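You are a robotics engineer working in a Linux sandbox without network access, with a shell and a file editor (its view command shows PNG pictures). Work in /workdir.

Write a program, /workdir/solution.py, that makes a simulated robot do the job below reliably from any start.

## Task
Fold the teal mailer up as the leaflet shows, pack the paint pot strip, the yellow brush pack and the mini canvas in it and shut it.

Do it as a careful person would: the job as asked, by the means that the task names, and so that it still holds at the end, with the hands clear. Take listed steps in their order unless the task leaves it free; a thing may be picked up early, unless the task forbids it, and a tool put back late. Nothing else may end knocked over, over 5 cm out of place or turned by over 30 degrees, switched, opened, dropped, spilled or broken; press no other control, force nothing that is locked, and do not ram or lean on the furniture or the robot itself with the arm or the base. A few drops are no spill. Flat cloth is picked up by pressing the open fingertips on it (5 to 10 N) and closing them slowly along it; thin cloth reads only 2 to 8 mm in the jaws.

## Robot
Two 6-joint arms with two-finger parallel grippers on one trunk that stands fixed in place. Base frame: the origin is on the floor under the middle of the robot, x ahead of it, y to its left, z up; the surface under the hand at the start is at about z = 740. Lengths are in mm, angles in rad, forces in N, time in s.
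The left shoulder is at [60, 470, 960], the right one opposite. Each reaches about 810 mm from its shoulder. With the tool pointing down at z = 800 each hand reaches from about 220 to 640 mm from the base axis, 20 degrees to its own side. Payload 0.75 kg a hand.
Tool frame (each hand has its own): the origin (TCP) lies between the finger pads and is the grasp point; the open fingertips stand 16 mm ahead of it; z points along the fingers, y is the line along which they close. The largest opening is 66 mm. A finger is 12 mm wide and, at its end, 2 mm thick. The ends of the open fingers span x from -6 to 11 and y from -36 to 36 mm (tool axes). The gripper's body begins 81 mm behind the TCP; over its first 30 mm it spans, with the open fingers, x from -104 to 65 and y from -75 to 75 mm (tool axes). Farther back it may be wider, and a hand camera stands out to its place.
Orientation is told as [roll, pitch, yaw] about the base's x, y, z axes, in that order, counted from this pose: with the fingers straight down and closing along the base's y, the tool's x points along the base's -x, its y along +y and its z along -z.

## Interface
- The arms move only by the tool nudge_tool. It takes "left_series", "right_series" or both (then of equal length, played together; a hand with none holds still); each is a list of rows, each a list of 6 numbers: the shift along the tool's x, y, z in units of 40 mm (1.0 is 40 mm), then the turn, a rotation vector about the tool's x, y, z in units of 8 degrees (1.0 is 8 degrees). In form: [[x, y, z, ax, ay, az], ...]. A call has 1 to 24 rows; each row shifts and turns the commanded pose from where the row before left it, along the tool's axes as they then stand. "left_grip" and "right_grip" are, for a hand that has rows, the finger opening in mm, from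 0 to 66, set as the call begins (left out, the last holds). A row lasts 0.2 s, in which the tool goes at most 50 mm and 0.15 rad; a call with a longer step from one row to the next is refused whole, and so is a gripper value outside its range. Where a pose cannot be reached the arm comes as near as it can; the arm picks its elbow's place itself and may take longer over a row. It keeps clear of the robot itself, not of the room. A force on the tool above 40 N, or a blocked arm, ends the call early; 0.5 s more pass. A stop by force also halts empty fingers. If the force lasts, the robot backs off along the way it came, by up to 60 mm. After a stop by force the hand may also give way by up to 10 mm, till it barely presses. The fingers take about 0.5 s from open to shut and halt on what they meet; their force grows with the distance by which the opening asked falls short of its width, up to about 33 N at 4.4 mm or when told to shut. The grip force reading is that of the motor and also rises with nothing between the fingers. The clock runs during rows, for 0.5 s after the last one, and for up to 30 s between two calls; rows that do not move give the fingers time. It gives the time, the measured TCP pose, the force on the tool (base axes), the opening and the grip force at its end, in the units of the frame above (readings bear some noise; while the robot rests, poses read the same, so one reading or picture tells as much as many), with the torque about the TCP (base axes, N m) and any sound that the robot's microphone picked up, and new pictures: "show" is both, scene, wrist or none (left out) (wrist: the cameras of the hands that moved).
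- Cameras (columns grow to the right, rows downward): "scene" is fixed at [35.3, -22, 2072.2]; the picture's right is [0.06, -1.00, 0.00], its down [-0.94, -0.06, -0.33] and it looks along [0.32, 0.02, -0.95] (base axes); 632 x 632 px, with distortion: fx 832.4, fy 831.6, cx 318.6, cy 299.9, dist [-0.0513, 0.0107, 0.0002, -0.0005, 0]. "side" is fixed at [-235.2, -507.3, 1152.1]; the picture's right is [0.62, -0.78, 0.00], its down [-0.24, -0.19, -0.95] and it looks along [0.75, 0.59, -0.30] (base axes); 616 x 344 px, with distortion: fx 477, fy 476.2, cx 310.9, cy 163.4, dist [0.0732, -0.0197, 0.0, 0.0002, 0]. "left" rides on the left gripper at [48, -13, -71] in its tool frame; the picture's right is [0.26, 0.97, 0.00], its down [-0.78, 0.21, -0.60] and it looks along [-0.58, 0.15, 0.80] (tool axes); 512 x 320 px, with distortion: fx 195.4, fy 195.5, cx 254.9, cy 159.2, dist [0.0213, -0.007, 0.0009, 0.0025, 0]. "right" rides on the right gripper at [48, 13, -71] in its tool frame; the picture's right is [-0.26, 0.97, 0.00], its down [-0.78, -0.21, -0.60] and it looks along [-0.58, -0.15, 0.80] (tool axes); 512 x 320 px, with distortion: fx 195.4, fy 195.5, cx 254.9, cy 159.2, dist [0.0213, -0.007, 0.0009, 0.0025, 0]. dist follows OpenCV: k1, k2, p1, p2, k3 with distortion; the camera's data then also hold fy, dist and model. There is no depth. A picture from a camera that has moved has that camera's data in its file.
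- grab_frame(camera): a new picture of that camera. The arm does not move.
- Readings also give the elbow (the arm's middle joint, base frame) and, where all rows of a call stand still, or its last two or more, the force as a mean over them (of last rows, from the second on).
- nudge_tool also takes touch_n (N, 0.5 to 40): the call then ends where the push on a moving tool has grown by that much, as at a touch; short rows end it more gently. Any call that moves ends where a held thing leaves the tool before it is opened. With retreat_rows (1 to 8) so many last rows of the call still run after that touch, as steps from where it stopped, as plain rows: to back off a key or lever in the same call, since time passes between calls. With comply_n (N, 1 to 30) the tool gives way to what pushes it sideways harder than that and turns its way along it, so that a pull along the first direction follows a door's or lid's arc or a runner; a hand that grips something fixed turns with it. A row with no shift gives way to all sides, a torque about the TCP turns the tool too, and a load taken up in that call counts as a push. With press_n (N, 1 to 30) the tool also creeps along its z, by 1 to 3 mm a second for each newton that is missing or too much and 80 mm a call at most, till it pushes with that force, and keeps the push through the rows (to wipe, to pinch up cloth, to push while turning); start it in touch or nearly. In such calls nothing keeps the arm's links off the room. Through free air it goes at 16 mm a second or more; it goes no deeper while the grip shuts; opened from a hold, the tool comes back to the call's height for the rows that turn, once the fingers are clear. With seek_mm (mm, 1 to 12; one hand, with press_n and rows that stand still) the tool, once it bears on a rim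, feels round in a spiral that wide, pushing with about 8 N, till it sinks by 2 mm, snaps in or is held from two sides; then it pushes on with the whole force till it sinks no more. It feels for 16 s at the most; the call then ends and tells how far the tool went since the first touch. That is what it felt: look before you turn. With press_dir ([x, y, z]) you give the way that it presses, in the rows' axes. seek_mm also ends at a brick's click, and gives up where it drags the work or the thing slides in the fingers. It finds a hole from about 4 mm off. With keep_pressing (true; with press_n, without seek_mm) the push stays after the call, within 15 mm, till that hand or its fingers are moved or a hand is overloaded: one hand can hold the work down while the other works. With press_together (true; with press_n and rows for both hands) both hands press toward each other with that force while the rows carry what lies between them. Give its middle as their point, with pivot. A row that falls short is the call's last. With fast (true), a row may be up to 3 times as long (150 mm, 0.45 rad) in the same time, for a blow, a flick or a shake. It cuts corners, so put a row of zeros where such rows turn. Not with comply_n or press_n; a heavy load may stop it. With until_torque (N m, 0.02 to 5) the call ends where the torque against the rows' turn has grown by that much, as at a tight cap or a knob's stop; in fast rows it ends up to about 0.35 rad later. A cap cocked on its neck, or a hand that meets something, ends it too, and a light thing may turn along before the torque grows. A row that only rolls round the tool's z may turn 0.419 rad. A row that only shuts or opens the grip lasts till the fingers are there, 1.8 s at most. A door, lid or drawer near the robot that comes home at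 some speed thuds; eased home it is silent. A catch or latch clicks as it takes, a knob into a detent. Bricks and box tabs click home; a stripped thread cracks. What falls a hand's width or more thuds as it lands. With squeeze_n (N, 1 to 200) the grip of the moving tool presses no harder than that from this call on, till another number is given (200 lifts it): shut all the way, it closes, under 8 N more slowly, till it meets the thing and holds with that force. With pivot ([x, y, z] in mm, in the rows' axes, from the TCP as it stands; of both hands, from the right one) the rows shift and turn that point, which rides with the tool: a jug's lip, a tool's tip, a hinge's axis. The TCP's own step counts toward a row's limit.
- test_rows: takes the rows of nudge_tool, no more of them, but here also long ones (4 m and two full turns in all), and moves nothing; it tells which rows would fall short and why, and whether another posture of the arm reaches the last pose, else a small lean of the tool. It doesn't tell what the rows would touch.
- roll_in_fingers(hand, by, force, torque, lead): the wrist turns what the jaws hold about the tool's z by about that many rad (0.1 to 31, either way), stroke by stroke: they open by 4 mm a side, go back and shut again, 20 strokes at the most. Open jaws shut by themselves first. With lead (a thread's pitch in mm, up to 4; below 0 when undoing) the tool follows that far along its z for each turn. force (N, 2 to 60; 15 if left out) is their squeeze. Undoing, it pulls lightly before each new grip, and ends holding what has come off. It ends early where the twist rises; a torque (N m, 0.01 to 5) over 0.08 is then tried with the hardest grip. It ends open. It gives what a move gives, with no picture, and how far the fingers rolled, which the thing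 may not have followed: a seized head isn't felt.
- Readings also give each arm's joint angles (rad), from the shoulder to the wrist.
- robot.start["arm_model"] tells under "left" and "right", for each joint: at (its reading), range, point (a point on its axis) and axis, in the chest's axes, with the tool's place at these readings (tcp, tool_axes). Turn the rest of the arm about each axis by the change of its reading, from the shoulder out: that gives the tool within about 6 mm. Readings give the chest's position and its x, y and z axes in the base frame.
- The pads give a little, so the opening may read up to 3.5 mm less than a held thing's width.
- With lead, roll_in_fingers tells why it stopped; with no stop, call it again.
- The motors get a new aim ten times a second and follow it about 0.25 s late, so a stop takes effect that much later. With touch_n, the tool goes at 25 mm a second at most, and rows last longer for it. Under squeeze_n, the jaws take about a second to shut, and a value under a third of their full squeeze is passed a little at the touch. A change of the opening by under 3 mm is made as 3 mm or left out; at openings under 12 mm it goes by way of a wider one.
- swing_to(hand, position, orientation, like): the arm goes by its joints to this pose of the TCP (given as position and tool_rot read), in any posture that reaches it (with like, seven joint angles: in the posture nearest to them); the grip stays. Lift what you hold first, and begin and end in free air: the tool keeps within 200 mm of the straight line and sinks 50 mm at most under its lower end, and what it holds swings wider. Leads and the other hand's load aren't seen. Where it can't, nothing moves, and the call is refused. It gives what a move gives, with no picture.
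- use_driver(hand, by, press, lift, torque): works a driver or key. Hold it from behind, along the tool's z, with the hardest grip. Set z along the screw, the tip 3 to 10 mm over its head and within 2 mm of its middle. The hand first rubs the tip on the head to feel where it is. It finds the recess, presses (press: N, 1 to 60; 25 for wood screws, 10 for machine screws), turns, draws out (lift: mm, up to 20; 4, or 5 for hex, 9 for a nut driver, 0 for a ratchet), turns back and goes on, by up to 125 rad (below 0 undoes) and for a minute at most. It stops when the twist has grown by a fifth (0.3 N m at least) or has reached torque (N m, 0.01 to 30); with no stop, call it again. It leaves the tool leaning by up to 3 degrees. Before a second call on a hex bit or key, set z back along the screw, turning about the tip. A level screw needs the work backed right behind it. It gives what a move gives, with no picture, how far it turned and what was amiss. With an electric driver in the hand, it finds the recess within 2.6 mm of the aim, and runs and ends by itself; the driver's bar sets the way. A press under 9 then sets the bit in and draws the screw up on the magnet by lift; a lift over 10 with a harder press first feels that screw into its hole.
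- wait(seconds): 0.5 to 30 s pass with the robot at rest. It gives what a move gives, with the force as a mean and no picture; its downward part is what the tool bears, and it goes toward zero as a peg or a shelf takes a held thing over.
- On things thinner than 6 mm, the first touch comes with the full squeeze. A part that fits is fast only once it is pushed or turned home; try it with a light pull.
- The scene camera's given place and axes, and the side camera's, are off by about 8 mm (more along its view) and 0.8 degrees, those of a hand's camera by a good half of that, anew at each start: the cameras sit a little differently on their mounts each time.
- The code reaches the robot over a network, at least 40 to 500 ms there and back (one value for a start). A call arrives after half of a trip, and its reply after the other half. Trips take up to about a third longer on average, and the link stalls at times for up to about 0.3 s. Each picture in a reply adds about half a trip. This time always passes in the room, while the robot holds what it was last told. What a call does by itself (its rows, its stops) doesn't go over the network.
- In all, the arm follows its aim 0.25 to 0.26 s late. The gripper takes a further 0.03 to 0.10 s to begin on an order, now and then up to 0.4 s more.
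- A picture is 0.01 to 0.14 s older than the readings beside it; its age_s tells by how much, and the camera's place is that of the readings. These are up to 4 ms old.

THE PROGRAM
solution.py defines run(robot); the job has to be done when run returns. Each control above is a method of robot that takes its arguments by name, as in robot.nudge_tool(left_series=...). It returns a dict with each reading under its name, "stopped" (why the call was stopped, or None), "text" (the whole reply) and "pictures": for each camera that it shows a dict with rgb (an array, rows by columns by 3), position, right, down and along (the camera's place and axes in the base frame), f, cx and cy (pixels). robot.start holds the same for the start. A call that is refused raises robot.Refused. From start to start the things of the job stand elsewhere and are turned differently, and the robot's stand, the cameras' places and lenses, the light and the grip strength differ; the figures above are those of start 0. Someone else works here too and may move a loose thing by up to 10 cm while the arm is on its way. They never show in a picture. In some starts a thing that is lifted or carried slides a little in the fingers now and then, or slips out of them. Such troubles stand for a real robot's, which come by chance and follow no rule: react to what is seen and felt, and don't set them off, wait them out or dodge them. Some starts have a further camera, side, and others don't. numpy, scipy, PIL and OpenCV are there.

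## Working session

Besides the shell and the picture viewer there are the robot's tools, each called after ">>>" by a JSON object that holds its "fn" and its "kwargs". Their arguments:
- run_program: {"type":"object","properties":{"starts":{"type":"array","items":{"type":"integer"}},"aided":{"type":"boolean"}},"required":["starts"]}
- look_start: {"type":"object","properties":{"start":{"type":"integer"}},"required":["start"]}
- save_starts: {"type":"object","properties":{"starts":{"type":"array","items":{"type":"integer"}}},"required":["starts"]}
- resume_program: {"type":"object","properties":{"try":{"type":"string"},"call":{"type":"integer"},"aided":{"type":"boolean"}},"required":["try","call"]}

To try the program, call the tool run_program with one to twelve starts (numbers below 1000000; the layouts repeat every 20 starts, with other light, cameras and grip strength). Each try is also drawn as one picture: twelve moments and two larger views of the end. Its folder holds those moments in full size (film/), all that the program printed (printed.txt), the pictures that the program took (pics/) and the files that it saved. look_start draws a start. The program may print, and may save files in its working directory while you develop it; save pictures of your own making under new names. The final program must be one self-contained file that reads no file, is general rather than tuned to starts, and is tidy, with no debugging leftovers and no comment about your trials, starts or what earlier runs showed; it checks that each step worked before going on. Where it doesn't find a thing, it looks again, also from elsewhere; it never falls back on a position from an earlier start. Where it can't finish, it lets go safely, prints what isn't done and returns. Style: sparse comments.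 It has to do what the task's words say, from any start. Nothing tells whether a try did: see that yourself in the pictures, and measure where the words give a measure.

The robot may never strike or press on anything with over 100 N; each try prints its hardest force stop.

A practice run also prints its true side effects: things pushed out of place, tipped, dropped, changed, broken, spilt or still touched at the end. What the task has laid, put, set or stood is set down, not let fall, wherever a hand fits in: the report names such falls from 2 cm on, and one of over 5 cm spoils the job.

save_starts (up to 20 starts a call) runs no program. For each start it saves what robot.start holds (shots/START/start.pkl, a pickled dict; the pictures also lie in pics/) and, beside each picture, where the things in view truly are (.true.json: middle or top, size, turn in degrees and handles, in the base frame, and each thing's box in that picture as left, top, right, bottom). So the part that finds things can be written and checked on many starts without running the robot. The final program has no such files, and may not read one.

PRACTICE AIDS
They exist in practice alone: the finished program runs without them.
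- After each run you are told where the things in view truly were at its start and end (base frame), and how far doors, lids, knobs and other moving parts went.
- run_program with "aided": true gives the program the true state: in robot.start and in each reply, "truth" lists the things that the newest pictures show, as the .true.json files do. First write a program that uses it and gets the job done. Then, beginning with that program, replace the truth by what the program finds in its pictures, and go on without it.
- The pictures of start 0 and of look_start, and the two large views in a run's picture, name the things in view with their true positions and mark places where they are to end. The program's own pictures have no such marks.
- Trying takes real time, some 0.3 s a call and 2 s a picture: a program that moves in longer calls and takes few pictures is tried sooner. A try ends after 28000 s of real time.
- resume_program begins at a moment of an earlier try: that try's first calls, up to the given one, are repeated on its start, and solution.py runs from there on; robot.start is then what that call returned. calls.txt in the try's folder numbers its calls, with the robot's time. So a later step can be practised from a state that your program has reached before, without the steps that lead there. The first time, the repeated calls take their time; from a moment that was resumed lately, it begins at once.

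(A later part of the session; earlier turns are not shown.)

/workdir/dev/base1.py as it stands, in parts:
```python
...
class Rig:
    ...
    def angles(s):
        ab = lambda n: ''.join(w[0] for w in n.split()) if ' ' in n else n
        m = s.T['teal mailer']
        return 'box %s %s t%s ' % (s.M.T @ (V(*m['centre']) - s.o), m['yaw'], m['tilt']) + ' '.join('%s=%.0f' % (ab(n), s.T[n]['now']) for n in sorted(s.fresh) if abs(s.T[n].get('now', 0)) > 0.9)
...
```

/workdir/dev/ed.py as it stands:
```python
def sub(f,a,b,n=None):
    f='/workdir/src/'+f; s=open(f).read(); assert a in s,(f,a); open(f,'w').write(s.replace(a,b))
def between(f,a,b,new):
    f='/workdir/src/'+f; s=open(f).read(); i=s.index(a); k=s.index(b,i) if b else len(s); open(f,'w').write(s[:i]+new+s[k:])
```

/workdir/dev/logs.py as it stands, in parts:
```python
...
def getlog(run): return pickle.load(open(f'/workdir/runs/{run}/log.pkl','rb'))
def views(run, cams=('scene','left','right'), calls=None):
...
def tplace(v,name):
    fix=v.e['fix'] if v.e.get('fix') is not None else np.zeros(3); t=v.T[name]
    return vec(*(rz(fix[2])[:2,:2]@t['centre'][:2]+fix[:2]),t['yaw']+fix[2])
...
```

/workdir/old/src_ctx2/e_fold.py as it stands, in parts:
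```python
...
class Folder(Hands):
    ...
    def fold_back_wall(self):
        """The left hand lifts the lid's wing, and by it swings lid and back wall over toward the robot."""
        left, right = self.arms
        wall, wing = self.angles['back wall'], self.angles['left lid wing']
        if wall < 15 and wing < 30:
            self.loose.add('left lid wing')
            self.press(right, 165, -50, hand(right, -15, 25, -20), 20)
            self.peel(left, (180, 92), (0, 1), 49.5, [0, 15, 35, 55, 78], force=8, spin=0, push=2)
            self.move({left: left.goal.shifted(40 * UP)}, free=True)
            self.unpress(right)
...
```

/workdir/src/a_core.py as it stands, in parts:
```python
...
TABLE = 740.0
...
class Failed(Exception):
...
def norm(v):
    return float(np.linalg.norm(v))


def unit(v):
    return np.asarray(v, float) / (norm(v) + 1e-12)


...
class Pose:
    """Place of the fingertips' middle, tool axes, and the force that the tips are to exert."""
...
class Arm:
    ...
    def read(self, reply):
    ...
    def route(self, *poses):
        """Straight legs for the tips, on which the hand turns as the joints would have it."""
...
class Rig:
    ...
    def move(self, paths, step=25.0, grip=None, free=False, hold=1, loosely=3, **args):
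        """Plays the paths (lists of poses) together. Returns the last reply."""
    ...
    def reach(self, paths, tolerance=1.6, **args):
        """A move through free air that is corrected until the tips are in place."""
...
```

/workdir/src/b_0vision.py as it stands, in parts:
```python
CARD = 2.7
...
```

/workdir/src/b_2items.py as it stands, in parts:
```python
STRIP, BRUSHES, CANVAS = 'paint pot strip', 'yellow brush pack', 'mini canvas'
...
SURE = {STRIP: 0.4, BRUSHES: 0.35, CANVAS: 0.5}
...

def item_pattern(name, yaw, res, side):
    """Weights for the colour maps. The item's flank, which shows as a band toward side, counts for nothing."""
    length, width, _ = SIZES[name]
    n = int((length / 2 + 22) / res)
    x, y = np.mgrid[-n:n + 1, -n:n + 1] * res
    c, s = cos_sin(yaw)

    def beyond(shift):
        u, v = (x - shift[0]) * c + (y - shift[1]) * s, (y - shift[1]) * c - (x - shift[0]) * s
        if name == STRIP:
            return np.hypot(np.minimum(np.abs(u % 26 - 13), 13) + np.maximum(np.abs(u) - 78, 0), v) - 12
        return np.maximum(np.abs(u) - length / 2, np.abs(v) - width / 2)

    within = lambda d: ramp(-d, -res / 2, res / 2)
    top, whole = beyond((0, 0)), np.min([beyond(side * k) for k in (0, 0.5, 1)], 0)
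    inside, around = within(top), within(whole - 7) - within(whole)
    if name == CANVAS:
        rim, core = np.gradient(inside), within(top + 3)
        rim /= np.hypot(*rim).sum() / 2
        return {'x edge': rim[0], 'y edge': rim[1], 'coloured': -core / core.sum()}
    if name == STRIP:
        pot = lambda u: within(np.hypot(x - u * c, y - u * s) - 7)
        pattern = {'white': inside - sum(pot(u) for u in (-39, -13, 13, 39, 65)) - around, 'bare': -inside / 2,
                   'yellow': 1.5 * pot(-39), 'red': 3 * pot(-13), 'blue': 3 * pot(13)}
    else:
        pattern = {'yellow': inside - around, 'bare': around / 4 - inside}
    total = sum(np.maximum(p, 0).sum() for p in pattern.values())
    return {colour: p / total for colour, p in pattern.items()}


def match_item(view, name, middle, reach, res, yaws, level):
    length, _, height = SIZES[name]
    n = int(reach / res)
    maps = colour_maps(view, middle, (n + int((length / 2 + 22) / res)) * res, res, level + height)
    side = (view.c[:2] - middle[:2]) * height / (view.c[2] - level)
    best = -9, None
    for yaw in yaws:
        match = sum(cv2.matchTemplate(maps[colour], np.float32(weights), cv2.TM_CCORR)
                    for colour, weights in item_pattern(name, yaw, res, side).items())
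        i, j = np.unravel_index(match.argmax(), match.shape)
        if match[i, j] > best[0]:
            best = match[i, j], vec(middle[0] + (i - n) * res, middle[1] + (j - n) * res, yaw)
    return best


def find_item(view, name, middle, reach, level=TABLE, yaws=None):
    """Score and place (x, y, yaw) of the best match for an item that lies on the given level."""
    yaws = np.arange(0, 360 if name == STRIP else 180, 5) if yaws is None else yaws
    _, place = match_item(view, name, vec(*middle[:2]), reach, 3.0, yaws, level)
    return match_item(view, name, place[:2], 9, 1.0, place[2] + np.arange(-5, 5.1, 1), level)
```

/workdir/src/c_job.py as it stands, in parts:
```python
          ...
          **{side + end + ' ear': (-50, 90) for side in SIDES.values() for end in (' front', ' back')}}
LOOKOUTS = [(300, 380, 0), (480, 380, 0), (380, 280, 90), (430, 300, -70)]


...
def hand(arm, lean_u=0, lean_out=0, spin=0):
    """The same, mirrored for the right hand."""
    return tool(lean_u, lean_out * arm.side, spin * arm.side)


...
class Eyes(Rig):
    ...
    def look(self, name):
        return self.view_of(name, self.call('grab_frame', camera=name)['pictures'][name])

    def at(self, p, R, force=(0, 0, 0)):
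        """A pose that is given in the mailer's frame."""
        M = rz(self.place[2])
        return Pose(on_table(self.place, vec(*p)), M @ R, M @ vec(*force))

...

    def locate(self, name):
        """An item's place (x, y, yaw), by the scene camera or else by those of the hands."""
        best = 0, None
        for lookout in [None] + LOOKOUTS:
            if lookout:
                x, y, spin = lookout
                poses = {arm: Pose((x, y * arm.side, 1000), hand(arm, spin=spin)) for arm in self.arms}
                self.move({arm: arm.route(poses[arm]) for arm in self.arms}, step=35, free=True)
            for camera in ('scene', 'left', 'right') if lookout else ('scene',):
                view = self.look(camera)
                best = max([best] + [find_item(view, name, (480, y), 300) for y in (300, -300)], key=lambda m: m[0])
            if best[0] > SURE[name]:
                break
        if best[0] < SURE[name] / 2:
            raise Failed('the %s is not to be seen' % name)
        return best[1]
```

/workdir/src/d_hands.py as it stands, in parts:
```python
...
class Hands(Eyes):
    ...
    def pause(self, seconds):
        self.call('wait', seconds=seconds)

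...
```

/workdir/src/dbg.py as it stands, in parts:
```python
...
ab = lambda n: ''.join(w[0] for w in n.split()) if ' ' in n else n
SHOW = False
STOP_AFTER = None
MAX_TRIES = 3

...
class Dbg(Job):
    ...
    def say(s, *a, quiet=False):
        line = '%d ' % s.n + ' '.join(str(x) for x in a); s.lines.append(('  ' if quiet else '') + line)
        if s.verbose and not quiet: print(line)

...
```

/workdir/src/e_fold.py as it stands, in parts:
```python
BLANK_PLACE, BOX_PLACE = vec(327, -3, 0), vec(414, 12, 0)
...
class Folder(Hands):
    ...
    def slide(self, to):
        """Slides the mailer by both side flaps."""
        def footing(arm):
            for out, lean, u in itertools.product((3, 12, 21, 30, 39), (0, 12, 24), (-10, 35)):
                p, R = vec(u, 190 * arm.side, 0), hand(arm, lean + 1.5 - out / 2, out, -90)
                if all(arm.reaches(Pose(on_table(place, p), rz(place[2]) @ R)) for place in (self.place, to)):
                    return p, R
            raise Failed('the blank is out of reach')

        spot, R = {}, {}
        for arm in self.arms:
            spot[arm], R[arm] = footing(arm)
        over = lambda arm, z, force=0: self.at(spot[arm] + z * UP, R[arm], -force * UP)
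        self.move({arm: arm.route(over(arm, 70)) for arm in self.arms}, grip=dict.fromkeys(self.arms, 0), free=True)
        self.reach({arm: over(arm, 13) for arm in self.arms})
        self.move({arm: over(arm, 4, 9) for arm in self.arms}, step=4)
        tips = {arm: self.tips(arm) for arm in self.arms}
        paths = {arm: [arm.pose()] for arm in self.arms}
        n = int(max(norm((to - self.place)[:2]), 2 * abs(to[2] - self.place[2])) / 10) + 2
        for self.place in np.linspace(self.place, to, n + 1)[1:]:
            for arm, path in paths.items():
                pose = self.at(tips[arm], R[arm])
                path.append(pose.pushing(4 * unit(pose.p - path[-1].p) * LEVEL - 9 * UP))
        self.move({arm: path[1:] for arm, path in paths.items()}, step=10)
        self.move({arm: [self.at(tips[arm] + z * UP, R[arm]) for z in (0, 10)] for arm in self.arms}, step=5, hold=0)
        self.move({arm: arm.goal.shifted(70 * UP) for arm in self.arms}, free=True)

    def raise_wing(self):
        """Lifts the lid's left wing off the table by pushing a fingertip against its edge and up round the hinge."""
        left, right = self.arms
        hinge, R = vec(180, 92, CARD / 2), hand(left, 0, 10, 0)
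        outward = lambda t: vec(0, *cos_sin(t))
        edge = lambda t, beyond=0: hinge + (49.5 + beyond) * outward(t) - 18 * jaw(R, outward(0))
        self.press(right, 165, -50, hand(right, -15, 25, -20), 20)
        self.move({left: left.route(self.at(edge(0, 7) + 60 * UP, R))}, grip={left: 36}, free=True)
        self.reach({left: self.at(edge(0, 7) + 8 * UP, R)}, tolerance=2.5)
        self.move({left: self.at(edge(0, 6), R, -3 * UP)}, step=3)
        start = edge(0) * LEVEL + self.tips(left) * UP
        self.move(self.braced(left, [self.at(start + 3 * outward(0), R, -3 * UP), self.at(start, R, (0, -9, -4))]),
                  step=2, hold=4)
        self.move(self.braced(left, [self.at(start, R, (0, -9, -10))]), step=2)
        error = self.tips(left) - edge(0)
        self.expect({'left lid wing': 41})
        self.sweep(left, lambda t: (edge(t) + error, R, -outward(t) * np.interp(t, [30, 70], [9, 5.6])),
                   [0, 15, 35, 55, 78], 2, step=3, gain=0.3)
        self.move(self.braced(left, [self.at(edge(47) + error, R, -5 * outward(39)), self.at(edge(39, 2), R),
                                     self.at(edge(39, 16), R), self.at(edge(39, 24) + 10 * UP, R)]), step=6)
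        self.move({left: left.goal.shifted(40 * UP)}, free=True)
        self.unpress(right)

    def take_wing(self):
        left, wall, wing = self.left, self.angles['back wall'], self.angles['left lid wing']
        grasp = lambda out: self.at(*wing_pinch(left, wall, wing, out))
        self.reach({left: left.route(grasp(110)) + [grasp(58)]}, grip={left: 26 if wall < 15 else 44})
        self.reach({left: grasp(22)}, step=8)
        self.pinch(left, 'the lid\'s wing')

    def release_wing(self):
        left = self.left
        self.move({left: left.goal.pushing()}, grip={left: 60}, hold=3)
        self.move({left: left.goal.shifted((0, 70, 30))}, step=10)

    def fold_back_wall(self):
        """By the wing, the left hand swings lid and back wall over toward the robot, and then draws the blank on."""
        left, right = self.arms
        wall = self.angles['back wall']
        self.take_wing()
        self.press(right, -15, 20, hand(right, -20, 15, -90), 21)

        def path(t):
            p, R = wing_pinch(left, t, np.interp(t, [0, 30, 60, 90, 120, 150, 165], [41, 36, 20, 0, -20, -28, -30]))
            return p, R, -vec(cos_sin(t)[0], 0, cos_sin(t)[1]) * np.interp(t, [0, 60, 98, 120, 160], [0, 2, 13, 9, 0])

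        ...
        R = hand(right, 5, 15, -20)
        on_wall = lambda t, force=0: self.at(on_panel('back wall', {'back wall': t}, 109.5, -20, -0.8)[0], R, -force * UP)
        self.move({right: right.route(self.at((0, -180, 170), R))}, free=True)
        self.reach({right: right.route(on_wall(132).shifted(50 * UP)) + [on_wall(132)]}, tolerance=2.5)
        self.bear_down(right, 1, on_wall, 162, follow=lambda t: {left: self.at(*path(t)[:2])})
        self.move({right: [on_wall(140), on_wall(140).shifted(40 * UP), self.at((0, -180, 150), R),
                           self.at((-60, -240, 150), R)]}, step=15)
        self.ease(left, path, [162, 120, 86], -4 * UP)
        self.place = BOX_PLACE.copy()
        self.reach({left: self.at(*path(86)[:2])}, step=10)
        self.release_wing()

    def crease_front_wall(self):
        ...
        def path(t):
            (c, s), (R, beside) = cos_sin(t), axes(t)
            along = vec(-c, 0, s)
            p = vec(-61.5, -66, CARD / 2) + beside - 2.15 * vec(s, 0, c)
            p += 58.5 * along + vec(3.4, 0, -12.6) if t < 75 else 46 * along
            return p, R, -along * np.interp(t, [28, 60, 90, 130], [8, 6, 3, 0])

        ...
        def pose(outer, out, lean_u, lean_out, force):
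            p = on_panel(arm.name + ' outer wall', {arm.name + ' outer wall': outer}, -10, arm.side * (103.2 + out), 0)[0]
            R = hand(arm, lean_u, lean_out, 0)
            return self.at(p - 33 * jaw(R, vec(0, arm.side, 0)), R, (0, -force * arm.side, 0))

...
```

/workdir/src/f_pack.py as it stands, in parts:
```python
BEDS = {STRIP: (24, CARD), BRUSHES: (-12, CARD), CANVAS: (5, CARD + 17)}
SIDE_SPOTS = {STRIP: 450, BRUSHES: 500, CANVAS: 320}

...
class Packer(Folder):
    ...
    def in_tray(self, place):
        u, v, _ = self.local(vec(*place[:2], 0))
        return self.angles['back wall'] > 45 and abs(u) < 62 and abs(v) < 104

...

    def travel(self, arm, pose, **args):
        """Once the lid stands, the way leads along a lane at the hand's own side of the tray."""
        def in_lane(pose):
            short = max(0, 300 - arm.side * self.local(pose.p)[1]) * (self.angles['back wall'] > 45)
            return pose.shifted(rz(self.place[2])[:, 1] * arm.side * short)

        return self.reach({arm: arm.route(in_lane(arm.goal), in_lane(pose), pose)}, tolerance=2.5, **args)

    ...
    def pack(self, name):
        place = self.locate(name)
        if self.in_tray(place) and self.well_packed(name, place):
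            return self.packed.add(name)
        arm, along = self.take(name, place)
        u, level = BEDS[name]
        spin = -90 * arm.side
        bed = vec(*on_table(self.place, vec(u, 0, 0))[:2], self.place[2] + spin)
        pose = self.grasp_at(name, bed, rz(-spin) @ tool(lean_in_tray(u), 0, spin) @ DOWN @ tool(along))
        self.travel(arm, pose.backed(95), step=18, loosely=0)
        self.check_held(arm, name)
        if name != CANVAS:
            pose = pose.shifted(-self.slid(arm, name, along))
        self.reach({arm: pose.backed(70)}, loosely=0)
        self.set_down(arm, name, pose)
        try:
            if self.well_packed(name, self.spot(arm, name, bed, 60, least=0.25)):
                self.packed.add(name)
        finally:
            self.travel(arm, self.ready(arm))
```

>>> {"fn": "resume_program", "kwargs": {"try": "062_start5", "call": 524, "aided": true}}

```text
start 5: the program ran to its end; ended at 1231 s after 94 calls; force stops 0; side effects: none; picture: runs/069_start5/film.png
truly, at the start (base frame, mm): teal mailer middle [328.0, 46.0, 741.0], turned -78.0 degrees; paint pot strip middle [654.0, 282.0, 749.0], turned -146.0 degrees; teal mailer inside top [332.0, 47.0, 743.0], turned -78.0 degrees; yellow brush pack middle [612.0, -151.0, 748.0], turned -59.0 degrees; mini canvas middle [430.0, -272.0, 748.0], turned -96.0 degrees; teal mailer left back ear middle [389.0, 190.0, 741.0], turned to 0.0 degrees (shut 90.0, open 0.0); teal mailer left outer wall middle [300.0, 176.0, 741.0], turned to 0.0 degrees (shut 90.0, open 0.0); teal mailer left wall top middle [293.0, 208.0, 741.0], turned to 0.0 degrees (shut 90.0, open 0.0); teal mailer left lid wing middle [481.0, 197.0, 741.0], turned to 0.0 degrees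 (shut 90.0, open 0.0); teal mailer back wall middle [417.0, 66.0, 741.0], turned to -0.0 degrees (shut 90.0, open 0.0); teal mailer left inner wall middle [286.0, 240.0, 741.0], turned to 0.0 degrees (shut 90.0, open 0.0); teal mailer lid middle [505.0, 85.0, 741.0], turned to -0.0 degrees (shut 90.0, open 0.0); teal mailer left front ear middle [213.0, 151.0, 741.0], turned to -0.0 degrees (shut 90.0, open 0.0); teal mailer front wall middle [240.0, 27.0, 741.0], turned to 0.0 degrees (shut 90.0, open 0.0); teal mailer tuck flap middle [588.0, 104.0, 741.0], turned to -0.0 degrees (shut 90.0, open 0.0); teal mailer right back ear middle [443.0, -59.0, 741.0], turned to 0.0 degrees (shut 90.0, open 0.0)
truly, at the end (base frame, mm): teal mailer middle [431.0, 8.0, 741.0], turned -90.0 degrees; paint pot strip middle [457.0, 7.0, 752.0], turned -91.0 degrees; teal mailer inside top [435.0, 8.0, 743.0], turned -90.0 degrees; yellow brush pack middle [418.0, 4.0, 751.0], turned -91.0 degrees; mini canvas middle [431.0, 3.0, 769.0], turned -90.0 degrees; teal mailer left wall top middle [432.0, 108.0, 801.0], turned to 81.4 degrees (shut 90.0, open 0.0); teal mailer right wall top middle [431.0, -92.0, 801.0], turned to 82.5 degrees (shut 90.0, open 0.0); teal mailer left front ear middle [397.0, 108.0, 770.0], turned to 89.5 degrees (shut 90.0, open 0.0); teal mailer left outer wall middle [432.0, 111.0, 771.0], turned to 89.6 degrees (shut 90.0, open 0.0); teal mailer right front ear middle [397.0, -92.0, 770.0], turned to 89.5 degrees (shut 90.0, open 0.0); teal mailer left inner wall middle [432.0, 104.0, 772.0], turned to 97.9 degrees (shut 90.0, open 0.0); teal mailer left lid wing middle [432.0, 100.0, 776.0], turned to 90.0 degrees (shut 90.0, open 0.0); teal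 mailer right outer wall middle [431.0, -96.0, 771.0], turned to 89.6 degrees (shut 90.0, open 0.0); teal mailer right inner wall middle [431.0, -89.0, 772.0], turned to 96.8 degrees (shut 90.0, open 0.0); teal mailer right lid wing middle [431.0, -83.0, 776.0], turned to 93.0 degrees (shut 90.0, open 0.0); teal mailer left back ear middle [465.0, 108.0, 769.0], turned to 89.6 degrees (shut 90.0, open 0.0)
truly, parts that move: teal mailer left back ear turns from 90 (shut) to 0 (open) degrees: 0 at the start, -75.2 to 134.1 on the way, 89.6 at the end; teal mailer left outer wall turns from 90 (shut) to 0 (open) degrees: 0 at the start, 0 to 90.4 on the way, 89.6 at the end; teal mailer left wall top turns from 90 (shut) to 0 (open) degrees: 0 at the start, -0.2 to 99 on the way, 81.4 at the end; teal mailer left lid wing turns from 90 (shut) to 0 (open) degrees: 0 at the start, -27.5 to 155.6 on the way, 90 at the end; teal mailer back wall turns from 90 (shut) to 0 (open) degrees: -0 at the start, -0.1 to 161.6 on the way, 91 at the end; teal mailer left inner wall turns from 90 (shut) to 0 (open) degrees: 0 at the start, 0 to 110.7 on the way, 97.9 at the end; teal mailer lid turns from 90 (shut) to 0 (open) degrees: -0 at the start, -5.5 to 91.2 on the way, 91.2 at the end; teal mailer left front ear turns from 90 (shut) to 0 (open) degrees: -0 at the start, -67.7 to 140.5 on the way, 89.5 at the end
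555 left wing of lid [429   6   2] err[0 0 0] llw=90/87
581 right wing of lid [428   5   1] err[0 1 0] rlw=93/91
597 lowering lid [427   6   1] err[1 1 0] lid=51/53
618 shutting lid [428   8   0] err[1 1 0] lid=91/88 tf=88/87
618 FINISHED
```

```bash
cd /workdir; for r in $(ls runs | tail -1); do grep -E "crease_wing/sweep|lower_lid|tuck_in|^[0-9]" runs/$r/lines.txt | sed 's/crease_wing.sweep//; s/shut_lid.tuck_in//; s/w[0-9]*\.[0-9] //g' | cut -c1-170; done
```

```text
  536  L [ 47 129 115] e[-4 -3  0] F[ 7 -2 -2] | R [-61 -28  30] e[0 0 0] F[0 1 6] | box [-1  0  1] t0 z0 llw=18
  537  L [ 37 129 113] e[1 1 2] F[ 6 -1 -2] | R [-62 -28  30] e[-1  0  0] F[5 6 8] | box [-1  0  1] t1 z1 llw=27
  538  L [ 29 122 111] e[2 3 1] F[ 6 -1  0] | R [-62 -28  30] e[-1 -1  0] F[2 0 7] | box [-2  0  1] t0 z1 llw=42
  539  L [ 22 111 111] e[1 2 0] F[ 6  0 -2] | R [-62 -28  30] e[-1  0  0] F[-3 -4  6] | box [-2  0  1] t0 z1 llw=63
  540  L [ 21  90 117] e[-1  0  3] F[1 3 2] | R [-63 -29  30] e[-1 -1 -1] F[-1 -3  5] | box [-2 -1  0] t0 z0 llw=95
  541  L [ 32  71 121] e[-1 -1  4] F[-5  5  1] | R [-62 -29  30] e[-1 -1 -1] F[ 2 -1 17] | box [-2 -1  0] t0 z0 llw=125
  542  L [ 46  65 119] e[1 2 2] F[-5  3  2] | R [-62 -29  30] e[-1 -1 -1] F[ 1  1 19] | box [-2 -1  0] t0 z0 llw=142 lid=-5 tf=65
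  543  L [ 54  61 118] e[1 2 2] F[-7  3  2] | R [-62 -29  30] e[-1 -1 -1] F[ 2  2 21] | box [-2 -1  0] t0 z0 llw=155 lid=-6 tf=65
555 left wing of lid [429   6   2] err[0 0 0] llw=90/87
  562  L [-62  28  31] e[0 0 0] F[-2  1  5] | R [  48 -130  114] e[-3  2 -1] F[ 9  2 -2] | box [0 0 0] t0 z1 rlw=10
  563  L [-63  28  31] e[-1  0  0] F[ 3 -4  9] | R [  40 -131  115] e[ 5 -3  3] F[ 8  0 -1] | box [-1  0 -1] t1 z2 rlw=14
  564  L [-63  28  31] e[-1  0  0] F[-1  3  7] | R [  30 -122  112] e[ 3 -3  1] F[ 8 -2  0] | box [-1  0 -1] t1 z2 rlw=33
  565  L [-63  28  31] e[-1  0  0] F[-1  4  4] | R [  19 -106  113] e[-2  3  3] F[ 6 -1 -1] | box [-1  0 -1] t1 z2 rlw=70
  566  L [-63  28  31] e[-1  0  0] F[ 2 -1 16] | R [ 20 -87 116] e[-2  4  2] F[ 2 -1  1] | box [-1  0 -1] t0 z1 rlw=103
  567  L [-63  28  31] e[-1  0  0] F[ 4 -2 18] | R [ 33 -69 119] e[0 3 2] F[-6 -4  2] | box [-1  0 -1] t0 z0 rlw=130 tf=65
  568  L [-63  28  31] e[-1  0  0] F[ 2 -2 17] | R [ 46 -62 119] e[1 0 2] F[-7 -4  2] | box [-1  0 -1] t0 z0 lid=-4 rlw=148 tf=65
  569  L [-63  28  31] e[-1  0  0] F[ 0  0 17] | R [ 53 -58 118] e[0 1 1] F[-6 -3  2] | box [-1  0 -1] t0 z0 lid=-4 rlw=160 tf=65
581 right wing of lid [428   5   1] err[0 1 0] rlw=93/91
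  582 attempt/lower_lid L [-71 181 240] e[-1  1  0] F[-4  3 -2] | box [1 1 0] t0 z0 llw=90 rlw=93 tf=65
  583 attempt/lower_lid L [ 62 -10 199] e[0 0 0] F[-6  6  0] | box [1 1 0] t0 z0 llw=90 rlw=93 tf=65
  584 attempt/lower_lid L [ 62  -9 179] e[-1  1 -4] F[ 2  0 15] | box [1 1 0] t0 z1 llw=90 rlw=93 tf=65
  585 lower_lid/sweep L [ 34  -9 175] e[-3  1 -5] F[ 4 -4  8] | box [1 1 0] t0 z0 llw=90 lid=15 rlw=93 tf=65
  586 lower_lid/sweep L [ 12  -9 167] e[ 1  1 -4] F[ 5 -6  2] | box [1 1 0] t0 z0 llw=90 lid=26 rlw=93 tf=65
  587 lower_lid/sweep L [-14  -6 150] e[6 4 2] F[ 5 -4  2] | box [1 1 0] t0 z0 llw=90 lid=41 rlw=93 tf=65
  588 lower_lid/sweep L [-42  -7 111] e[ 0  3 -3] F[1 0 3] | box [1 1 0] t0 z0 llw=90 lid=64 rlw=93 tf=65
  589 lower_lid/sweep L [-53  -9  73] e[ 0  1 -3] F[1 0 3] | box [1 1 0] t0 z0 llw=90 lid=83 rlw=93 tf=65
  592 attempt/lower_lid L [-17  -9 182] e[-2  1  0] F[ 1 -1 -2] | box [1 1 0] t0 z0 llw=90 lid=51 rlw=93 tf=62
597 lowering lid [427   6   1] err[1 1 0] lid=51/53
  598  L [-90 150 189] e[ 0  0 -1] F[1 0 1] | box [1 1 0] t0 z0 llw=90 lid=51 rlw=93 tf=62
  599  R [ 81 -11  41] e[-3  0 -1] F[-7 -5  2] | box [1 1 0] t0 z0 llw=90 lid=51 rlw=93
  600  R [ 74 -13  42] e[ 2 -2  0] F[ 9  4 -2] | box [0 1 0] t0 z0 llw=90 lid=51 rlw=93
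  601  L [-48 -22 149] e[-1  3 -4] F[-3  6  1] | box [0 1 0] t0 z0 lid=51 rlw=93 tf=62
  602  L [-46 -24 154] e[1 1 1] F[-3  6  0] | box [0 1 0] t0 z0 lid=51 rlw=93 tf=62
  603  L [-45 -24 116] e[-1  1  2] F[-3  0  2] | R [ 71 -13  43] e[-1 -2  1] F[-1 -2  4] | box [-1  1 -1] t0 z0 lid=57 rlw=93 tf=84
  604  L [-39 -29 105] e[-4 -4  0] F[-6  7  2] | R [ 72 -13  43] e[ 0 -2  1] F[ 1 -3  5] | box [-1  1  0] t0 z0 lid=59 rlw=93 tf=104
  605  L [-32 -27 101] e[-2 -2  2] F[-6  5  3] | R [ 72 -12  43] e[ 0 -1  1] F[6 1 5] | box [-1  1  0] t0 z0 llw=90 lid=56 rlw=93 tf=118
  606  L [-32 -27  93] e[-1 -2  0] F[-4 -3  3] | R [ 72 -12  43] e[ 0 -1  1] F[6 1 4] | box [-1  1 -1] t0 z0 llw=90 lid=61 rlw=93 tf=122
  607  L [-33 -26  83] e[-1 -1  0] F[-3 -3  4] | R [ 72 -12  43] e[ 0 -1  1] F[3 1 4] | box [-1  1 -1] t0 z0 llw=90 lid=67 rlw=93 tf=123
  608  L [-35 -23  70] e[ 2  2 -4] F[-1 -2  3] | R [ 73 -11  45] e[1 0 3] F[ 4  2 -4] | box [ 2  3 -1] t0 z0 llw=90 lid=76 rlw=93 tf=118
  609  R [ 103 -109  137] e[-3  1 -2] F[ 5  3 -3] | box [ 2  4 -1] t0 z0 llw=90 lid=77 rlw=93 tf=118
618 shutting lid [428   8   0] err[1 1 0] lid=91/88 tf=88/87
618 FINISHED
```

```bash
cd /workdir; for r in 062_start2 062_start5 062_start19 062_start16 060_start2 060_start19; do echo $r; grep -E "attempt/slide|^[0-9]+ (placing|cal|back wall)" runs/$r/lines.txt | sed 's/attempt.slide//; s/w[0-9]*\.[0-9] //g' | grep -vE "L \[[- 0-9]* (6|7|8|1)[0-9]\]" | cut -c1-170; done
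```

```text
062_start2
13 cal [333.2 109.1  33.2] [ 5.  -2.2 -0.1]
  70  R [ -11 -189   12] e[-1  1 -1] F[-8 -1  1] | box [ 0 -1  0] t0 z0 
  71  R [ -11 -190   13] e[-1  0  0] F[-4  1  1] | box [ 0 -1  0] t0 z0 
  72  L [ 33 193   2] e[-2  3 -2] F[0 0 6] | R [ -13 -190    3] e[-3  0 -1] F[-4  0 15] | box [ 0 -1  0] t0 z1 
  73  L [ 24 205   2] e[-1  2  0] F[-8  6 15] | R [  -4 -183    4] e[ 0 -1  1] F[6 4 6] | box [ 8 17  7] t0 z1 
  74  L [ 33 196   2] e[0 3 0] F[-7  7 14] | R [ -12 -191    4] e[ 1 -1  1] F[6 2 6] | box [9 9 5] t0 z1 
80 placing blank [336   7   4] err[ 0 -1 -1] 
147 back wall [430  -2  11] err[ 0 -1 -1] bw=84/84 lbe=-41/-41 llw=-5/-7 rbe=-75/-42
  152  L [-12 193   2] e[-2  3 -2] F[ 0  0 11] | R [ -12 -192    3] e[-2 -2 -1] F[-1 -2 17] | box [ 0 -1 -1] t0 z1 lbe=-41 rbe=-44
  153  L [-14 189   2] e[-3 -4  0] F[-6 -2  9] | R [ -10 -196    4] e[ 3 -4  0] F[7 2 6] | box [ 6 -7  4] t0 z1 lbe=-41 llw=-5 rbe=-44
159 placing blank agai [420   6   3] err[ 0 -1  0] rbe=-44/-34
062_start5
13 cal [325.6  47.4  12.4] [-2.8  1.2 -0. ]
  81  R [ -11 -190   12] e[-1  0 -1] F[-3 -2  0] | box [0 0 0] t0 z0 
  82  L [-12 192   3] e[-2  2 -1] F[ 0  1 15] | R [ -13 -192    2] e[-3 -2 -2] F[-1 -1 16] | box [0 0 0] t0 z1 
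  83  L [-13 192   3] e[-1  0  0] F[-5  6 10] | R [ -13 -192    2] e[1 0 0] F[4 4 6] | box [3 6 2] t0 z1 
89 placing blank [330   3   2] err[0 0 0] 
177 back wall [430   1  10] err[ 0 -1  0] bw=83/83 lbe=-38/-40 llw=-5/-6 rbe=-74/-39
  181  L [-12 193   3] e[-2  3 -1] F[ 1  1 15] | R [ -13 -191    2] e[-3 -1 -2] F[-1 -1 15] | box [ 0 -1  0] t0 z1 lbe=-38 rbe=-40
  182  L [-16 189   3] e[-3 -5  0] F[-9  0 13] | R [ -10 -195    2] e[ 3 -4  0] F[7 1 6] | box [ 9 -7  4] t0 z1 lbe=-38 llw=-5 rbe=-40
188 placing blank agai [423   5   4] err[1 0 0] rbe=-40/-39
062_start19
13 cal [340.5 -51.6  16.5] [-1.8  3.4  0.1]
  90  L [-11 193   5] e[-1  3  1] F[-1  3 17] | R [ -12 -191    4] e[-2 -1  0] F[-1  1 12] | box [0 0 0] t0 z1 
  91  L [-11 195   6] e[-1  2  1] F[-1 -3  5] | R [ -15 -192    4] e[-3 -1  0] F[4 0 3] | box [ 0 -7  2] t0 z1 
97 placing blank [327 -10   2] err[0 0 0] 
166 back wall [449 -26  27] err[ 1 -1  0] bw=80/80 lbe=-30/-32 llw=-5/-4 rbe=-75/-40
  168  L [ -6 195   9] e[ 4  5 -4] F[ 0 -2  2] | R [ -10 -189   14] e[0 1 1] F[0 0 2] | box [ 0 -1  0] t0 z1 lbe=-30 rbe=-40
  172  L [ -9 194   5] e[1 4 1] F[-2  2 18] | R [ -12 -188    4] e[-2  2  0] F[-1  1 16] | box [ 0 -1  0] t0 z1 lbe=-30 rbe=-40
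  173  L [-12 191   5] e[-3 -3  1] F[-8 -1 14] | R [ -10 -193    4] e[ 2 -5  0] F[6 1 5] | box [  6 -13   6] t0 z1 lbe=-30 llw=-5 rbe=-40
179 placing blank agai [421  -1   6] err[0 0 0] rbe=-40/-40
  183  L [-12 193   5] e[-2  3  1] F[-4  3 18] | R [ -12 -192    4] e[-2 -2  0] F[-2 -2 13] | box [0 0 0] t0 z1 lbe=-30 rbe=-40
  184  L [-15 189   5] e[-3 -4  0] F[-7  0 12] | R [ -10 -196    4] e[ 2 -4  0] F[ 6 -1  5] | box [ 2 -6  2] t0 z1 lbe=-30 llw=-5 rbe=-40
190 placing blank agai [417   7   2] err[ 0 -1  0] 
062_start16
13 cal [351.5 -18.5  -2.7] [ 0.9 -1.8  0.5]
  84  R [ -11 -190   12] e[-1  0 -1] F[-3 -4  2] | box [-1  0  0] t0 z0 
  85  L [-12 191   7] e[-2  1  3] F[-4  4 23] | R [ -12 -192    4] e[-2 -2  0] F[-3 -2 20] | box [-1  0  0] t0 z1 
  86  L [-11 194   7] e[1 2 0] F[ 5 -4  5] | R [ -16 -191    4] e[-4  1  0] F[1 0 3] | box [ 5 -2 -1] t0 z1 
92 placing blank [332  -6  -1] err[0 1 0] 
147 back wall [332  -5  -2] err[0 0 1] bw=7/21 lid=70/0
188 back wall [374   0   4] err[-1  0  0] bw=21/72 lid=68/0 lbe=0/-42 llw=0/4 rbe=1/-21
206 back wall [373 -13  -1] err[0 1 0] bw=20/81 lid=72/0 lbe=0/-20 rbe=1/-21
  210  L [-11 190   7] e[-1  0  3] F[-2  1 22] | R [ -13 -192    4] e[-3 -2  0] F[-2 -2 16] | box [0 1 0] t0 z1 
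  211  L [-13 186   7] e[-3 -4  0] F[-7  1 14] | R [ -14 -194    4] e[-1 -2  0] F[-8 -7 13] | box [-7 -7  1] t0 z1 
217 placing blank agai [407   6   0] err[-1  0  0] bw=20/82 lid=72/0 lbe=0/-13 rbe=1/-20
060_start2
13 cal [333.4 109.1  33.2] [ 5.2 -2.1 -0.1]
  56  R [ -11 -191   10] e[-1 -1 -3] F[1 0 1] | box [ 0 -1  0] t0 z0 
  57  R [ -10 -191   10] e[ 0 -1 -3] F[-7 -2  1] | box [ 0 -1  0] t0 z0 
  58  L [-10 191   9] e[0 1 5] F[ 0 -1  2] | R [ -12 -190    3] e[-2  0 -1] F[ 1 -1  8] | box [ 0 -1  0] t0 z1 
  61  L [ -7 188  28] e[ 3 -3  9] F[ 0  1 -3] | R [ -10 -188   19] e[2 3 5] F[ 0 -1 -2] | box [-6 66 24] t0 z1 
  62  L [ -7 188  98] e[ 3 -3  9] F[ 0  1 -3] | R [ -11 -188   88] e[1 2 5] F[-1  0 -2] | box [-6 66 24] t0 z1 
66 placing blank [321  64  24] err[ 0 -1  0] 
  72  L [-11 194   6] e[-1  4  2] F[ 0 -1  2] | R [ -13 -190    4] e[-3  0  0] F[-3  1 12] | box [ 0 -1  0] t0 z1 
  73  L [ -9 196   7] e[2 2 1] F[-4  2  1] | R [ -15 -194    4] e[-2 -3  0] F[6 4 4] | box [-23  20  15] t0 z1 
  74  L [-10 194  22] e[ 1 -1  6] F[ 0  2 -4] | R [ -12 -190   17] e[1 0 3] F[ 0  0 -3] | box [-23  20  14] t0 z1 
  75  L [-10 193  92] e[ 2 -1  7] F[ 1  1 -2] | R [ -13 -190   86] e[0 0 2] F[-1 -1 -3] | box [-23  20  14] t0 z1 
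79 placing blank [304  17  14] err[ 0  0 -1] 
  85  L [-12 195   5] e[-2  5  1] F[ 0 -2  2] | R [ -13 -191    4] e[-3 -1  0] F[-2 -2 14] | box [ 0  0 -1] t0 z1 
  86  L [-10 197   7] e[2 2 1] F[-4  2  1] | R [ -12 -192    4] e[ 1 -1  0] F[6 4 6] | box [-33   2  11] t0 z1 
  87  L [-10 193  22] e[ 2 -2  7] F[-1  1 -3] | R [ -12 -191   14] e[1 0 0] F[-1 -1 -3] | box [-33   2  11] t0 z1 
  88  L [-10 192  93] e[ 2 -3  8] F[ 0  1 -2] | R [ -11 -191   84] e[2 0 0] F[-1  0 -3] | box [-33   2  11] t0 z1 
92 placing blank [294  -1  11] err[0 0 0] 
060_start19
13 cal [340.5 -51.4  16.5] [-1.8  3.6  0.1]
```

```bash
cd /workdir; cat tmp/t5.py; cat > tmp/p.py <<'EOF'
exec(open('/workdir/dev/ed.py').read())
sub('e_fold.py',"""        left, wall, wing = self.left, self.angles['back wall'], self.angles['left lid wing']
""","""        left, wall, wing = self.left, self.angles['back wall'], self.angles['left lid wing']
        wing = max(wing, np.interp(wall, [10, 40], [42, -20]))
""")
sub('e_fold.py',"""        self.reach({left: grasp(22)}, step=8)
""","""        self.reach({left: grasp(22)}, step=8)
        if norm(left.pose().p - left.goal.p) > 6:
            raise Failed('the fingers do not get round the lid\\'s wing')
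""")
sub('e_fold.py',"""                   [0, 15, 35, 55, 78], 2, step=3, gain=0.3)
""","""                   [0, 15, 35, 55, 78], 2, step=3, gain=0.3)
        self.pause(2)
""")
sub('e_fold.py',"""        self.place = BOX_PLACE.copy()
        self.reach({left: self.at(*path(86)[:2])}, step=10)
        self.release_wing()
""","""        self.release_wing()
""")
sub('e_fold.py',"toward the robot, and then draws the blank on.","toward the robot.")
sub('e_fold.py','''        """Slides the mailer by both side flaps."""
''','''        """Slides the mailer by both side flaps, aiming a little beyond since it trails the fingers."""
        way = to - self.place
        to = to + np.r_[unit(way[:2]) * min(6, 0.4 * norm(way[:2])), np.clip(0.3 * way[2], -3.5, 3.5)]

''')
sub('b_2items.py',"def item_pattern(name, yaw, res, side):","def item_pattern(name, yaw, res, side, packed):")
sub('b_2items.py',"""        rim /= np.hypot(*rim).sum() / 2
""","""        if packed:
            return {'coloured': (around / around.sum() - core / core.sum()) / 2}
        rim /= np.hypot(*rim).sum() / 2
""")
sub('b_2items.py',"item_pattern(name, yaw, res, side).items())","item_pattern(name, yaw, res, side, level > TABLE).items())")
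between('c_job.py','''
    def locate(self, name):''',None,'')
sub('f_pack.py','''    def travel(self, arm, pose, **args):''','''    def locate(self, name):
        """An item's place (x, y, yaw), by the scene camera or else by those of the hands."""
        areas = [((480, y), 300, TABLE) for y in (300, -300)]
        areas += [(self.place, 45, TABLE + BEDS[name][1])] * self.in_tray(self.place)
        best = 0, None
        for lookout in [None] + LOOKOUTS:
            if lookout:
                x, y, spin = lookout
                poses = {arm: Pose((x, y * arm.side, 1000), hand(arm, spin=spin)) for arm in self.arms}
                self.move({arm: arm.route(poses[arm]) for arm in self.arms}, step=35, free=True)
            for camera in ('scene', 'left', 'right') if lookout else ('scene',):
                view = self.look(camera)
                best = max([best] + [find_item(view, name, *area) for area in areas], key=lambda match: match[0])
            if best[0] > SURE[name]:
                break
        if best[0] < SURE[name] / 2:
            raise Failed('the %s is not to be seen' % name)
        return best[1]

    def travel(self, arm, pose, **args):''')
sub('f_pack.py',"return self.angles['back wall'] > 45 and abs(u) < 62 and abs(v) < 104","return bool(self.angles['back wall'] > 45 and abs(u) < 62 and abs(v) < 104)")
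sub('c_job.py',"LOOKOUTS = [(300, 380, 0), (480, 380, 0), (380, 280, 90), (430, 300, -70)]\n","")
sub('f_pack.py',"SIDE_SPOTS = {","LOOKOUTS = [(300, 380, 0), (480, 380, 0), (380, 280, 90), (430, 300, -70)]\nSIDE_SPOTS = {")
EOF
python3 tmp/p.py; cat > tmp/t5.py <<'EOF'
exec(open('/workdir/dev/logs.py').read())
for run in ('062_start2','062_start5','062_start19'):
    log=getlog(run)
    calls=[e['n'] for e in log if e['name']=='grab_frame' and e['angles']['left outer wall']>80 and e['angles']['right outer wall']>80 and e['angles']['tuck flap']<10 and ('spot' in e['where'] or 'locate' in e['where'])]
    for v in views(run,calls=calls):
        t=tplace(v,CANVAS); intray=norm(t[:2]-v.place[:2])<50
        if v.cam!='scene' and 'locate' not in v.e['where'] and norm(v.c[:2]-v.place[:2])>150: continue
        sc,p=find_item(v,CANVAS,v.place,45,TABLE+CARD+17)
        print(run,v.n,v.cam,v.e['where'],'IN' if intray else 'out','%.2f'%sc,(np.round(p-t)) if intray else '')
EOF
python3 tmp/t5.py
```

```text
exec(open('/workdir/dev/logs.py').read())
ims=[]
for run,a,b in (('062_start5',455,475),('062_start2',430,446),('062_start19',480,497)):
  vs=[v for v in views(run,('right',),range(a,b)) if v.e['where'][-1]=='spot']
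  v=vs[-1]
  P=tplace(v,CANVAS)
  for lvl in (19.7,21):
    s,p=find_item(v,CANVAS,P,30,TABLE+lvl)
    print(run,v.n,v.table,P,'%.2f'%s,p)
  m=colour_maps(v,P,80,0.5,TABLE+37)
  ims.append(np.hstack([label(v.raw,v.n),np.uint8(np.clip(np.dstack([(m['coloured']-1)/2,abs(m['x edge']),abs(m['y edge'])]),0,1)*255)[:320,:320]]))
grid(ims,1)
062_start2 352 scene ['locate', 'locate'] out 0.17 
062_start2 372 left ['spot', 'spot'] out 0.40 
062_start2 378 scene ['locate', 'locate'] out 0.29 
062_start2 380 scene ['locate', 'locate'] out 0.26 
062_start2 381 left ['locate', 'locate'] out 0.43 
062_start2 382 right ['locate', 'locate'] out 0.29 
062_start2 410 right ['spot', 'spot'] out 0.40 
062_start2 416 scene ['locate', 'locate'] out 0.27 
062_start2 418 scene ['locate', 'locate'] out 0.27 
062_start2 419 left ['locate', 'locate'] out 0.57 
062_start2 420 right ['locate', 'locate'] out 0.37 
062_start2 437 right ['spot', 'spot'] IN 0.77 [  6.   4. 182.]
062_start2 450 scene ['locate', 'locate'] IN 0.52 [ -2.   1. 180.]
062_start2 452 scene ['locate', 'locate'] IN 0.52 [ -2.   1. 180.]
062_start2 453 left ['locate', 'locate'] IN 0.63 [  5.  43. 248.]
062_start2 454 right ['locate', 'locate'] IN 0.52 [  6. -48. 112.]
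062_start2 456 scene ['locate', 'locate'] IN 0.52 [ -2.   1. 180.]
062_start2 457 left ['locate', 'locate'] IN 0.00 [-56. -55. 175.]
062_start2 458 right ['locate', 'locate'] IN 0.00 [-56. -55. 134.]
062_start2 460 scene ['locate', 'locate'] IN 0.54 [ -2.   1. 180.]
062_start2 461 left ['locate', 'locate'] IN 0.00 [-56. -55. 185.]
062_start2 462 right ['locate', 'locate'] IN 0.00 [-56. -55. 223.]
062_start2 465 scene ['locate', 'locate'] IN 0.54 [ -2.   1. 180.]
062_start2 466 left ['locate', 'locate'] IN 0.77 [ 11.  -1. 181.]
062_start2 467 right ['locate', 'locate'] IN 0.64 [  4. -24. 250.]
062_start5 382 scene ['locate', 'locate'] out 0.03 
062_start5 384 scene ['locate', 'locate'] out 0.01 
062_start5 385 left ['locate', 'locate'] out 0.02 
062_start5 386 right ['locate', 'locate'] out 0.04 
062_start5 408 left ['spot', 'spot'] out 0.42 
062_start5 414 scene ['locate', 'locate'] out 0.45 
062_start5 416 scene ['locate', 'locate'] out 0.45 
062_start5 417 left ['locate', 'locate'] out 0.43 
062_start5 418 right ['locate', 'locate'] out 0.37 
062_start5 437 right ['spot', 'spot'] out 0.39 
062_start5 444 scene ['locate', 'locate'] out 0.50 
062_start5 446 scene ['locate', 'locate'] out 0.50 
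062_start5 447 left ['locate', 'locate'] out 0.58 
062_start5 448 right ['locate', 'locate'] out 0.48 
062_start5 465 right ['spot', 'spot'] IN 0.72 [  4.   5. 182.]
062_start5 478 scene ['locate', 'locate'] IN 0.59 [  3. -16.  87.]
062_start5 480 scene ['locate', 'locate'] IN 0.60 [  3. -16.  86.]
062_start5 481 left ['locate', 'locate'] IN 0.60 [  5.  48. 245.]
062_start5 482 right ['locate', 'locate'] IN 0.64 [  6. -38. 102.]
062_start5 484 scene ['locate', 'locate'] IN 0.60 [  3. -16.  86.]
062_start5 485 left ['locate', 'locate'] IN 0.00 [-57. -50. 221.]
062_start5 486 right ['locate', 'locate'] IN 0.00 [-57. -50. 131.]
062_start5 488 scene ['locate', 'locate'] IN 0.59 [  3. -16.  86.]
062_start5 489 left ['locate', 'locate'] IN 0.00 [-57. -50. 130.]
062_start5 490 right ['locate', 'locate'] IN 0.00 [-57. -50. 172.]
062_start5 493 scene ['locate', 'locate'] IN 0.59 [  3. -14.  88.]
062_start5 494 left ['locate', 'locate'] IN 0.63 [  1.  13. 265.]
062_start5 495 right ['locate', 'locate'] IN 0.66 [  1. -21.  82.]
062_start19 392 scene ['locate', 'locate'] out 0.01 
062_start19 394 scene ['locate', 'locate'] out 0.01 
062_start19 395 left ['locate', 'locate'] out 0.04 
062_start19 396 right ['locate', 'locate'] out 0.00 
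062_start19 418 left ['spot', 'spot'] out 0.40 
062_start19 425 scene ['locate', 'locate'] out 0.53 
062_start19 427 scene ['locate', 'locate'] out 0.53 
062_start19 428 left ['locate', 'locate'] out 0.47 
062_start19 429 right ['locate', 'locate'] out 0.37 
062_start19 455 right ['spot', 'spot'] out 0.38 
062_start19 461 scene ['locate', 'locate'] out 0.55 
062_start19 463 scene ['locate', 'locate'] out 0.56 
062_start19 464 left ['locate', 'locate'] out 0.50 
062_start19 465 right ['locate', 'locate'] out 0.50 
062_start19 489 right ['spot', 'spot'] IN 0.72 [4. 3. 1.]
062_start19 501 scene ['locate', 'locate'] IN 0.58 [  2. -18. -90.]
062_start19 503 scene ['locate', 'locate'] IN 0.58 [  2. -18. -90.]
062_start19 504 left ['locate', 'locate'] IN 0.61 [ 7. 32. 87.]
062_start19 505 right ['locate', 'locate'] IN 0.77 [  6. -30. -69.]
062_start19 507 scene ['locate', 'locate'] IN 0.57 [  2. -18.  91.]
062_start19 508 left ['locate', 'locate'] IN 0.00 [-56. -53. -47.]
062_start19 509 right ['locate', 'locate'] IN 0.00 [-56. -53.  53.]
062_start19 511 scene ['locate', 'locate'] IN 0.58 [  2. -17.  90.]
062_start19 512 left ['locate', 'locate'] IN 0.00 [-56. -53.  53.]
062_start19 513 right ['locate', 'locate'] IN 0.00 [-56. -53. -41.]
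062_start19 516 scene ['locate', 'locate'] IN 0.57 [  1. -16.  91.]
062_start19 517 left ['locate', 'locate'] IN 0.69 [ 2.  8. 90.]
062_start19 518 right ['locate', 'locate'] IN 0.68 [  5. -21.  80.]
```

```bash
cd /workdir; cat > tmp/p.py <<'EOF'
exec(open('/workdir/dev/ed.py').read())
sub('b_2items.py',"""        if packed:
            return {'coloured': (around / around.sum() - core / core.sum()) / 2}
""","")
sub('b_2items.py',"'coloured': -core / core.sum()}","'coloured': packed * 0.25 * around / around.sum() - core / core.sum()}")
EOF
python3 tmp/p.py; python3 tmp/t5.py | awk '{print $1,$2,$3,$5,$6,$7,$8,$9,$10,$11}' | grep -v " -1\.\| -2\." | sed 's/062_start//' | awk '$3!="scene" || !seen[$1 $5 $6]++'
```

```text
2 378 scene 'locate'] out -0.76    
2 380 scene 'locate'] out -0.77    
2 381 left 'locate'] out -0.71    
2 410 right 'spot'] out -0.57    
2 416 scene 'locate'] out -0.19    
2 418 scene 'locate'] out -0.22    
2 419 left 'locate'] out -0.42    
2 420 right 'locate'] out -0.82    
2 437 right 'spot'] IN 0.46 [ 0. 2. 180.]
2 450 scene 'locate'] IN 0.98 [ 0. 1. 180.]
2 452 scene 'locate'] IN 0.99 [ 0. 1. 180.]
2 453 left 'locate'] IN -0.37 [ 1. 45. 183.]
2 454 right 'locate'] IN -0.62 [ 9. -42. 179.]
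2 466 left 'locate'] IN 0.83 [ 11. -0. 182.]
2 467 right 'locate'] IN 0.77 [ 1. 2. 180.]
5 408 left 'spot'] out -0.74    
5 414 scene 'locate'] out -0.76    
5 416 scene 'locate'] out -0.98    
5 417 left 'locate'] out -0.76    
5 418 right 'locate'] out -0.94    
5 437 right 'spot'] out -0.69    
5 444 scene 'locate'] out -0.45    
5 446 scene 'locate'] out -0.44    
5 447 left 'locate'] out -0.48    
5 448 right 'locate'] out -0.54    
5 465 right 'spot'] IN 0.61 [ 0. 2. 181.]
5 481 left 'locate'] IN -0.53 [ -0. 49. 187.]
5 482 right 'locate'] IN -0.37 [ 10. -37. 180.]
5 495 right 'locate'] IN 0.88 [ -3. 2. 182.]
19 418 left 'spot'] out -0.76    
19 425 scene 'locate'] out -0.42    
19 427 scene 'locate'] out -0.40    
19 428 left 'locate'] out -0.67    
19 429 right 'locate'] out -0.80    
19 455 right 'spot'] out -0.64    
19 461 scene 'locate'] out -0.29    
19 463 scene 'locate'] out -0.28    
19 464 left 'locate'] out -0.16    
19 465 right 'locate'] out -0.28    
19 489 right 'spot'] IN 0.62 [-2. 1. -0.] 
19 501 scene 'locate'] IN 0.81 [-1. 0. -0.] 
19 503 scene 'locate'] IN 0.80 [-1. 0. -0.] 
19 504 left 'locate'] IN -0.31 [12. 43. 1.] 
19 505 right 'locate'] IN -0.05 [ 14. -39. 1.]
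19 518 right 'locate'] IN 0.85 [-1. 3. 1.] 
```

```bash
cd /workdir; cat > tmp/p.py <<'EOF'
exec(open('/workdir/dev/ed.py').read())
sub('f_pack.py',"least=0.25)","least=0.2)")
sub('dbg.py',"        if s.verbose and not quiet: print(line)","        if VERBOSE and not quiet or a[0] in ('FINISHED', 'HALT'): print(line)")
sub('dbg.py',"SHOW = False\n","SHOW = False\nVERBOSE = False\n")
EOF
python3 tmp/p.py; dev/mk; python3 dev/dry.py "range(20)" | grep -v "^done"; cat > dev/sum <<'EOF'
#!/bin/bash
# dev/sum run...: summary lines
cd /workdir; for r in "$@"; do echo "== $r"; grep -E "^[0-9]|TROUBLE" runs/$r/lines.txt | grep -v "SOUND.*click" | sed 's/  */ /g; s/\[ /[/g' | cut -c1-150; done
EOF
chmod +x dev/sum
```

```text
  56 fold_back_wall 1130 take_wing 1116   left J5min 63 jump 1 elbow 66 J46 166
  61 fold_back_wall 1138 sweep 1001   left J5min 51 jump 8 elbow 66 J46 166
  66 fold_back_wall 1130 take_wing 1115   left J5min 56 jump 6 elbow 69 J46 165
  68 fold_back_wall 1130 take_wing 1116   left J5min 64 jump 1 elbow 64 J46 167
  73 fold_back_wall 1138 sweep 1001   left J5min 52 jump 8 elbow 64 J46 167
  69 fold_back_wall 1130 take_wing 1116   left J5min 63 jump 1 elbow 66 J46 166
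  74 fold_back_wall 1138 sweep 1001   left J5min 51 jump 8 elbow 66 J46 166
  69 fold_back_wall 1130 take_wing 1116   left J5min 63 jump 1 elbow 66 J46 166
  74 fold_back_wall 1138 sweep 1001   left J5min 51 jump 8 elbow 66 J46 166
  53 fold_back_wall 1130 take_wing 1115   left J5min 55 jump 6 elbow 69 J46 165
  55 fold_back_wall 1130 take_wing 1116   left J5min 63 jump 1 elbow 65 J46 166
  60 fold_back_wall 1138 sweep 1001   left J5min 51 jump 8 elbow 65 J46 166
  68 fold_back_wall 1130 take_wing 1116   left J5min 63 jump 1 elbow 67 J46 165
  73 fold_back_wall 1138 sweep 1001   left J5min 52 jump 8 elbow 67 J46 165
  55 fold_back_wall 1130 take_wing 1116   left J5min 63 jump 1 elbow 66 J46 166
  60 fold_back_wall 1138 sweep 1001   left J5min 51 jump 8 elbow 66 J46 166
```

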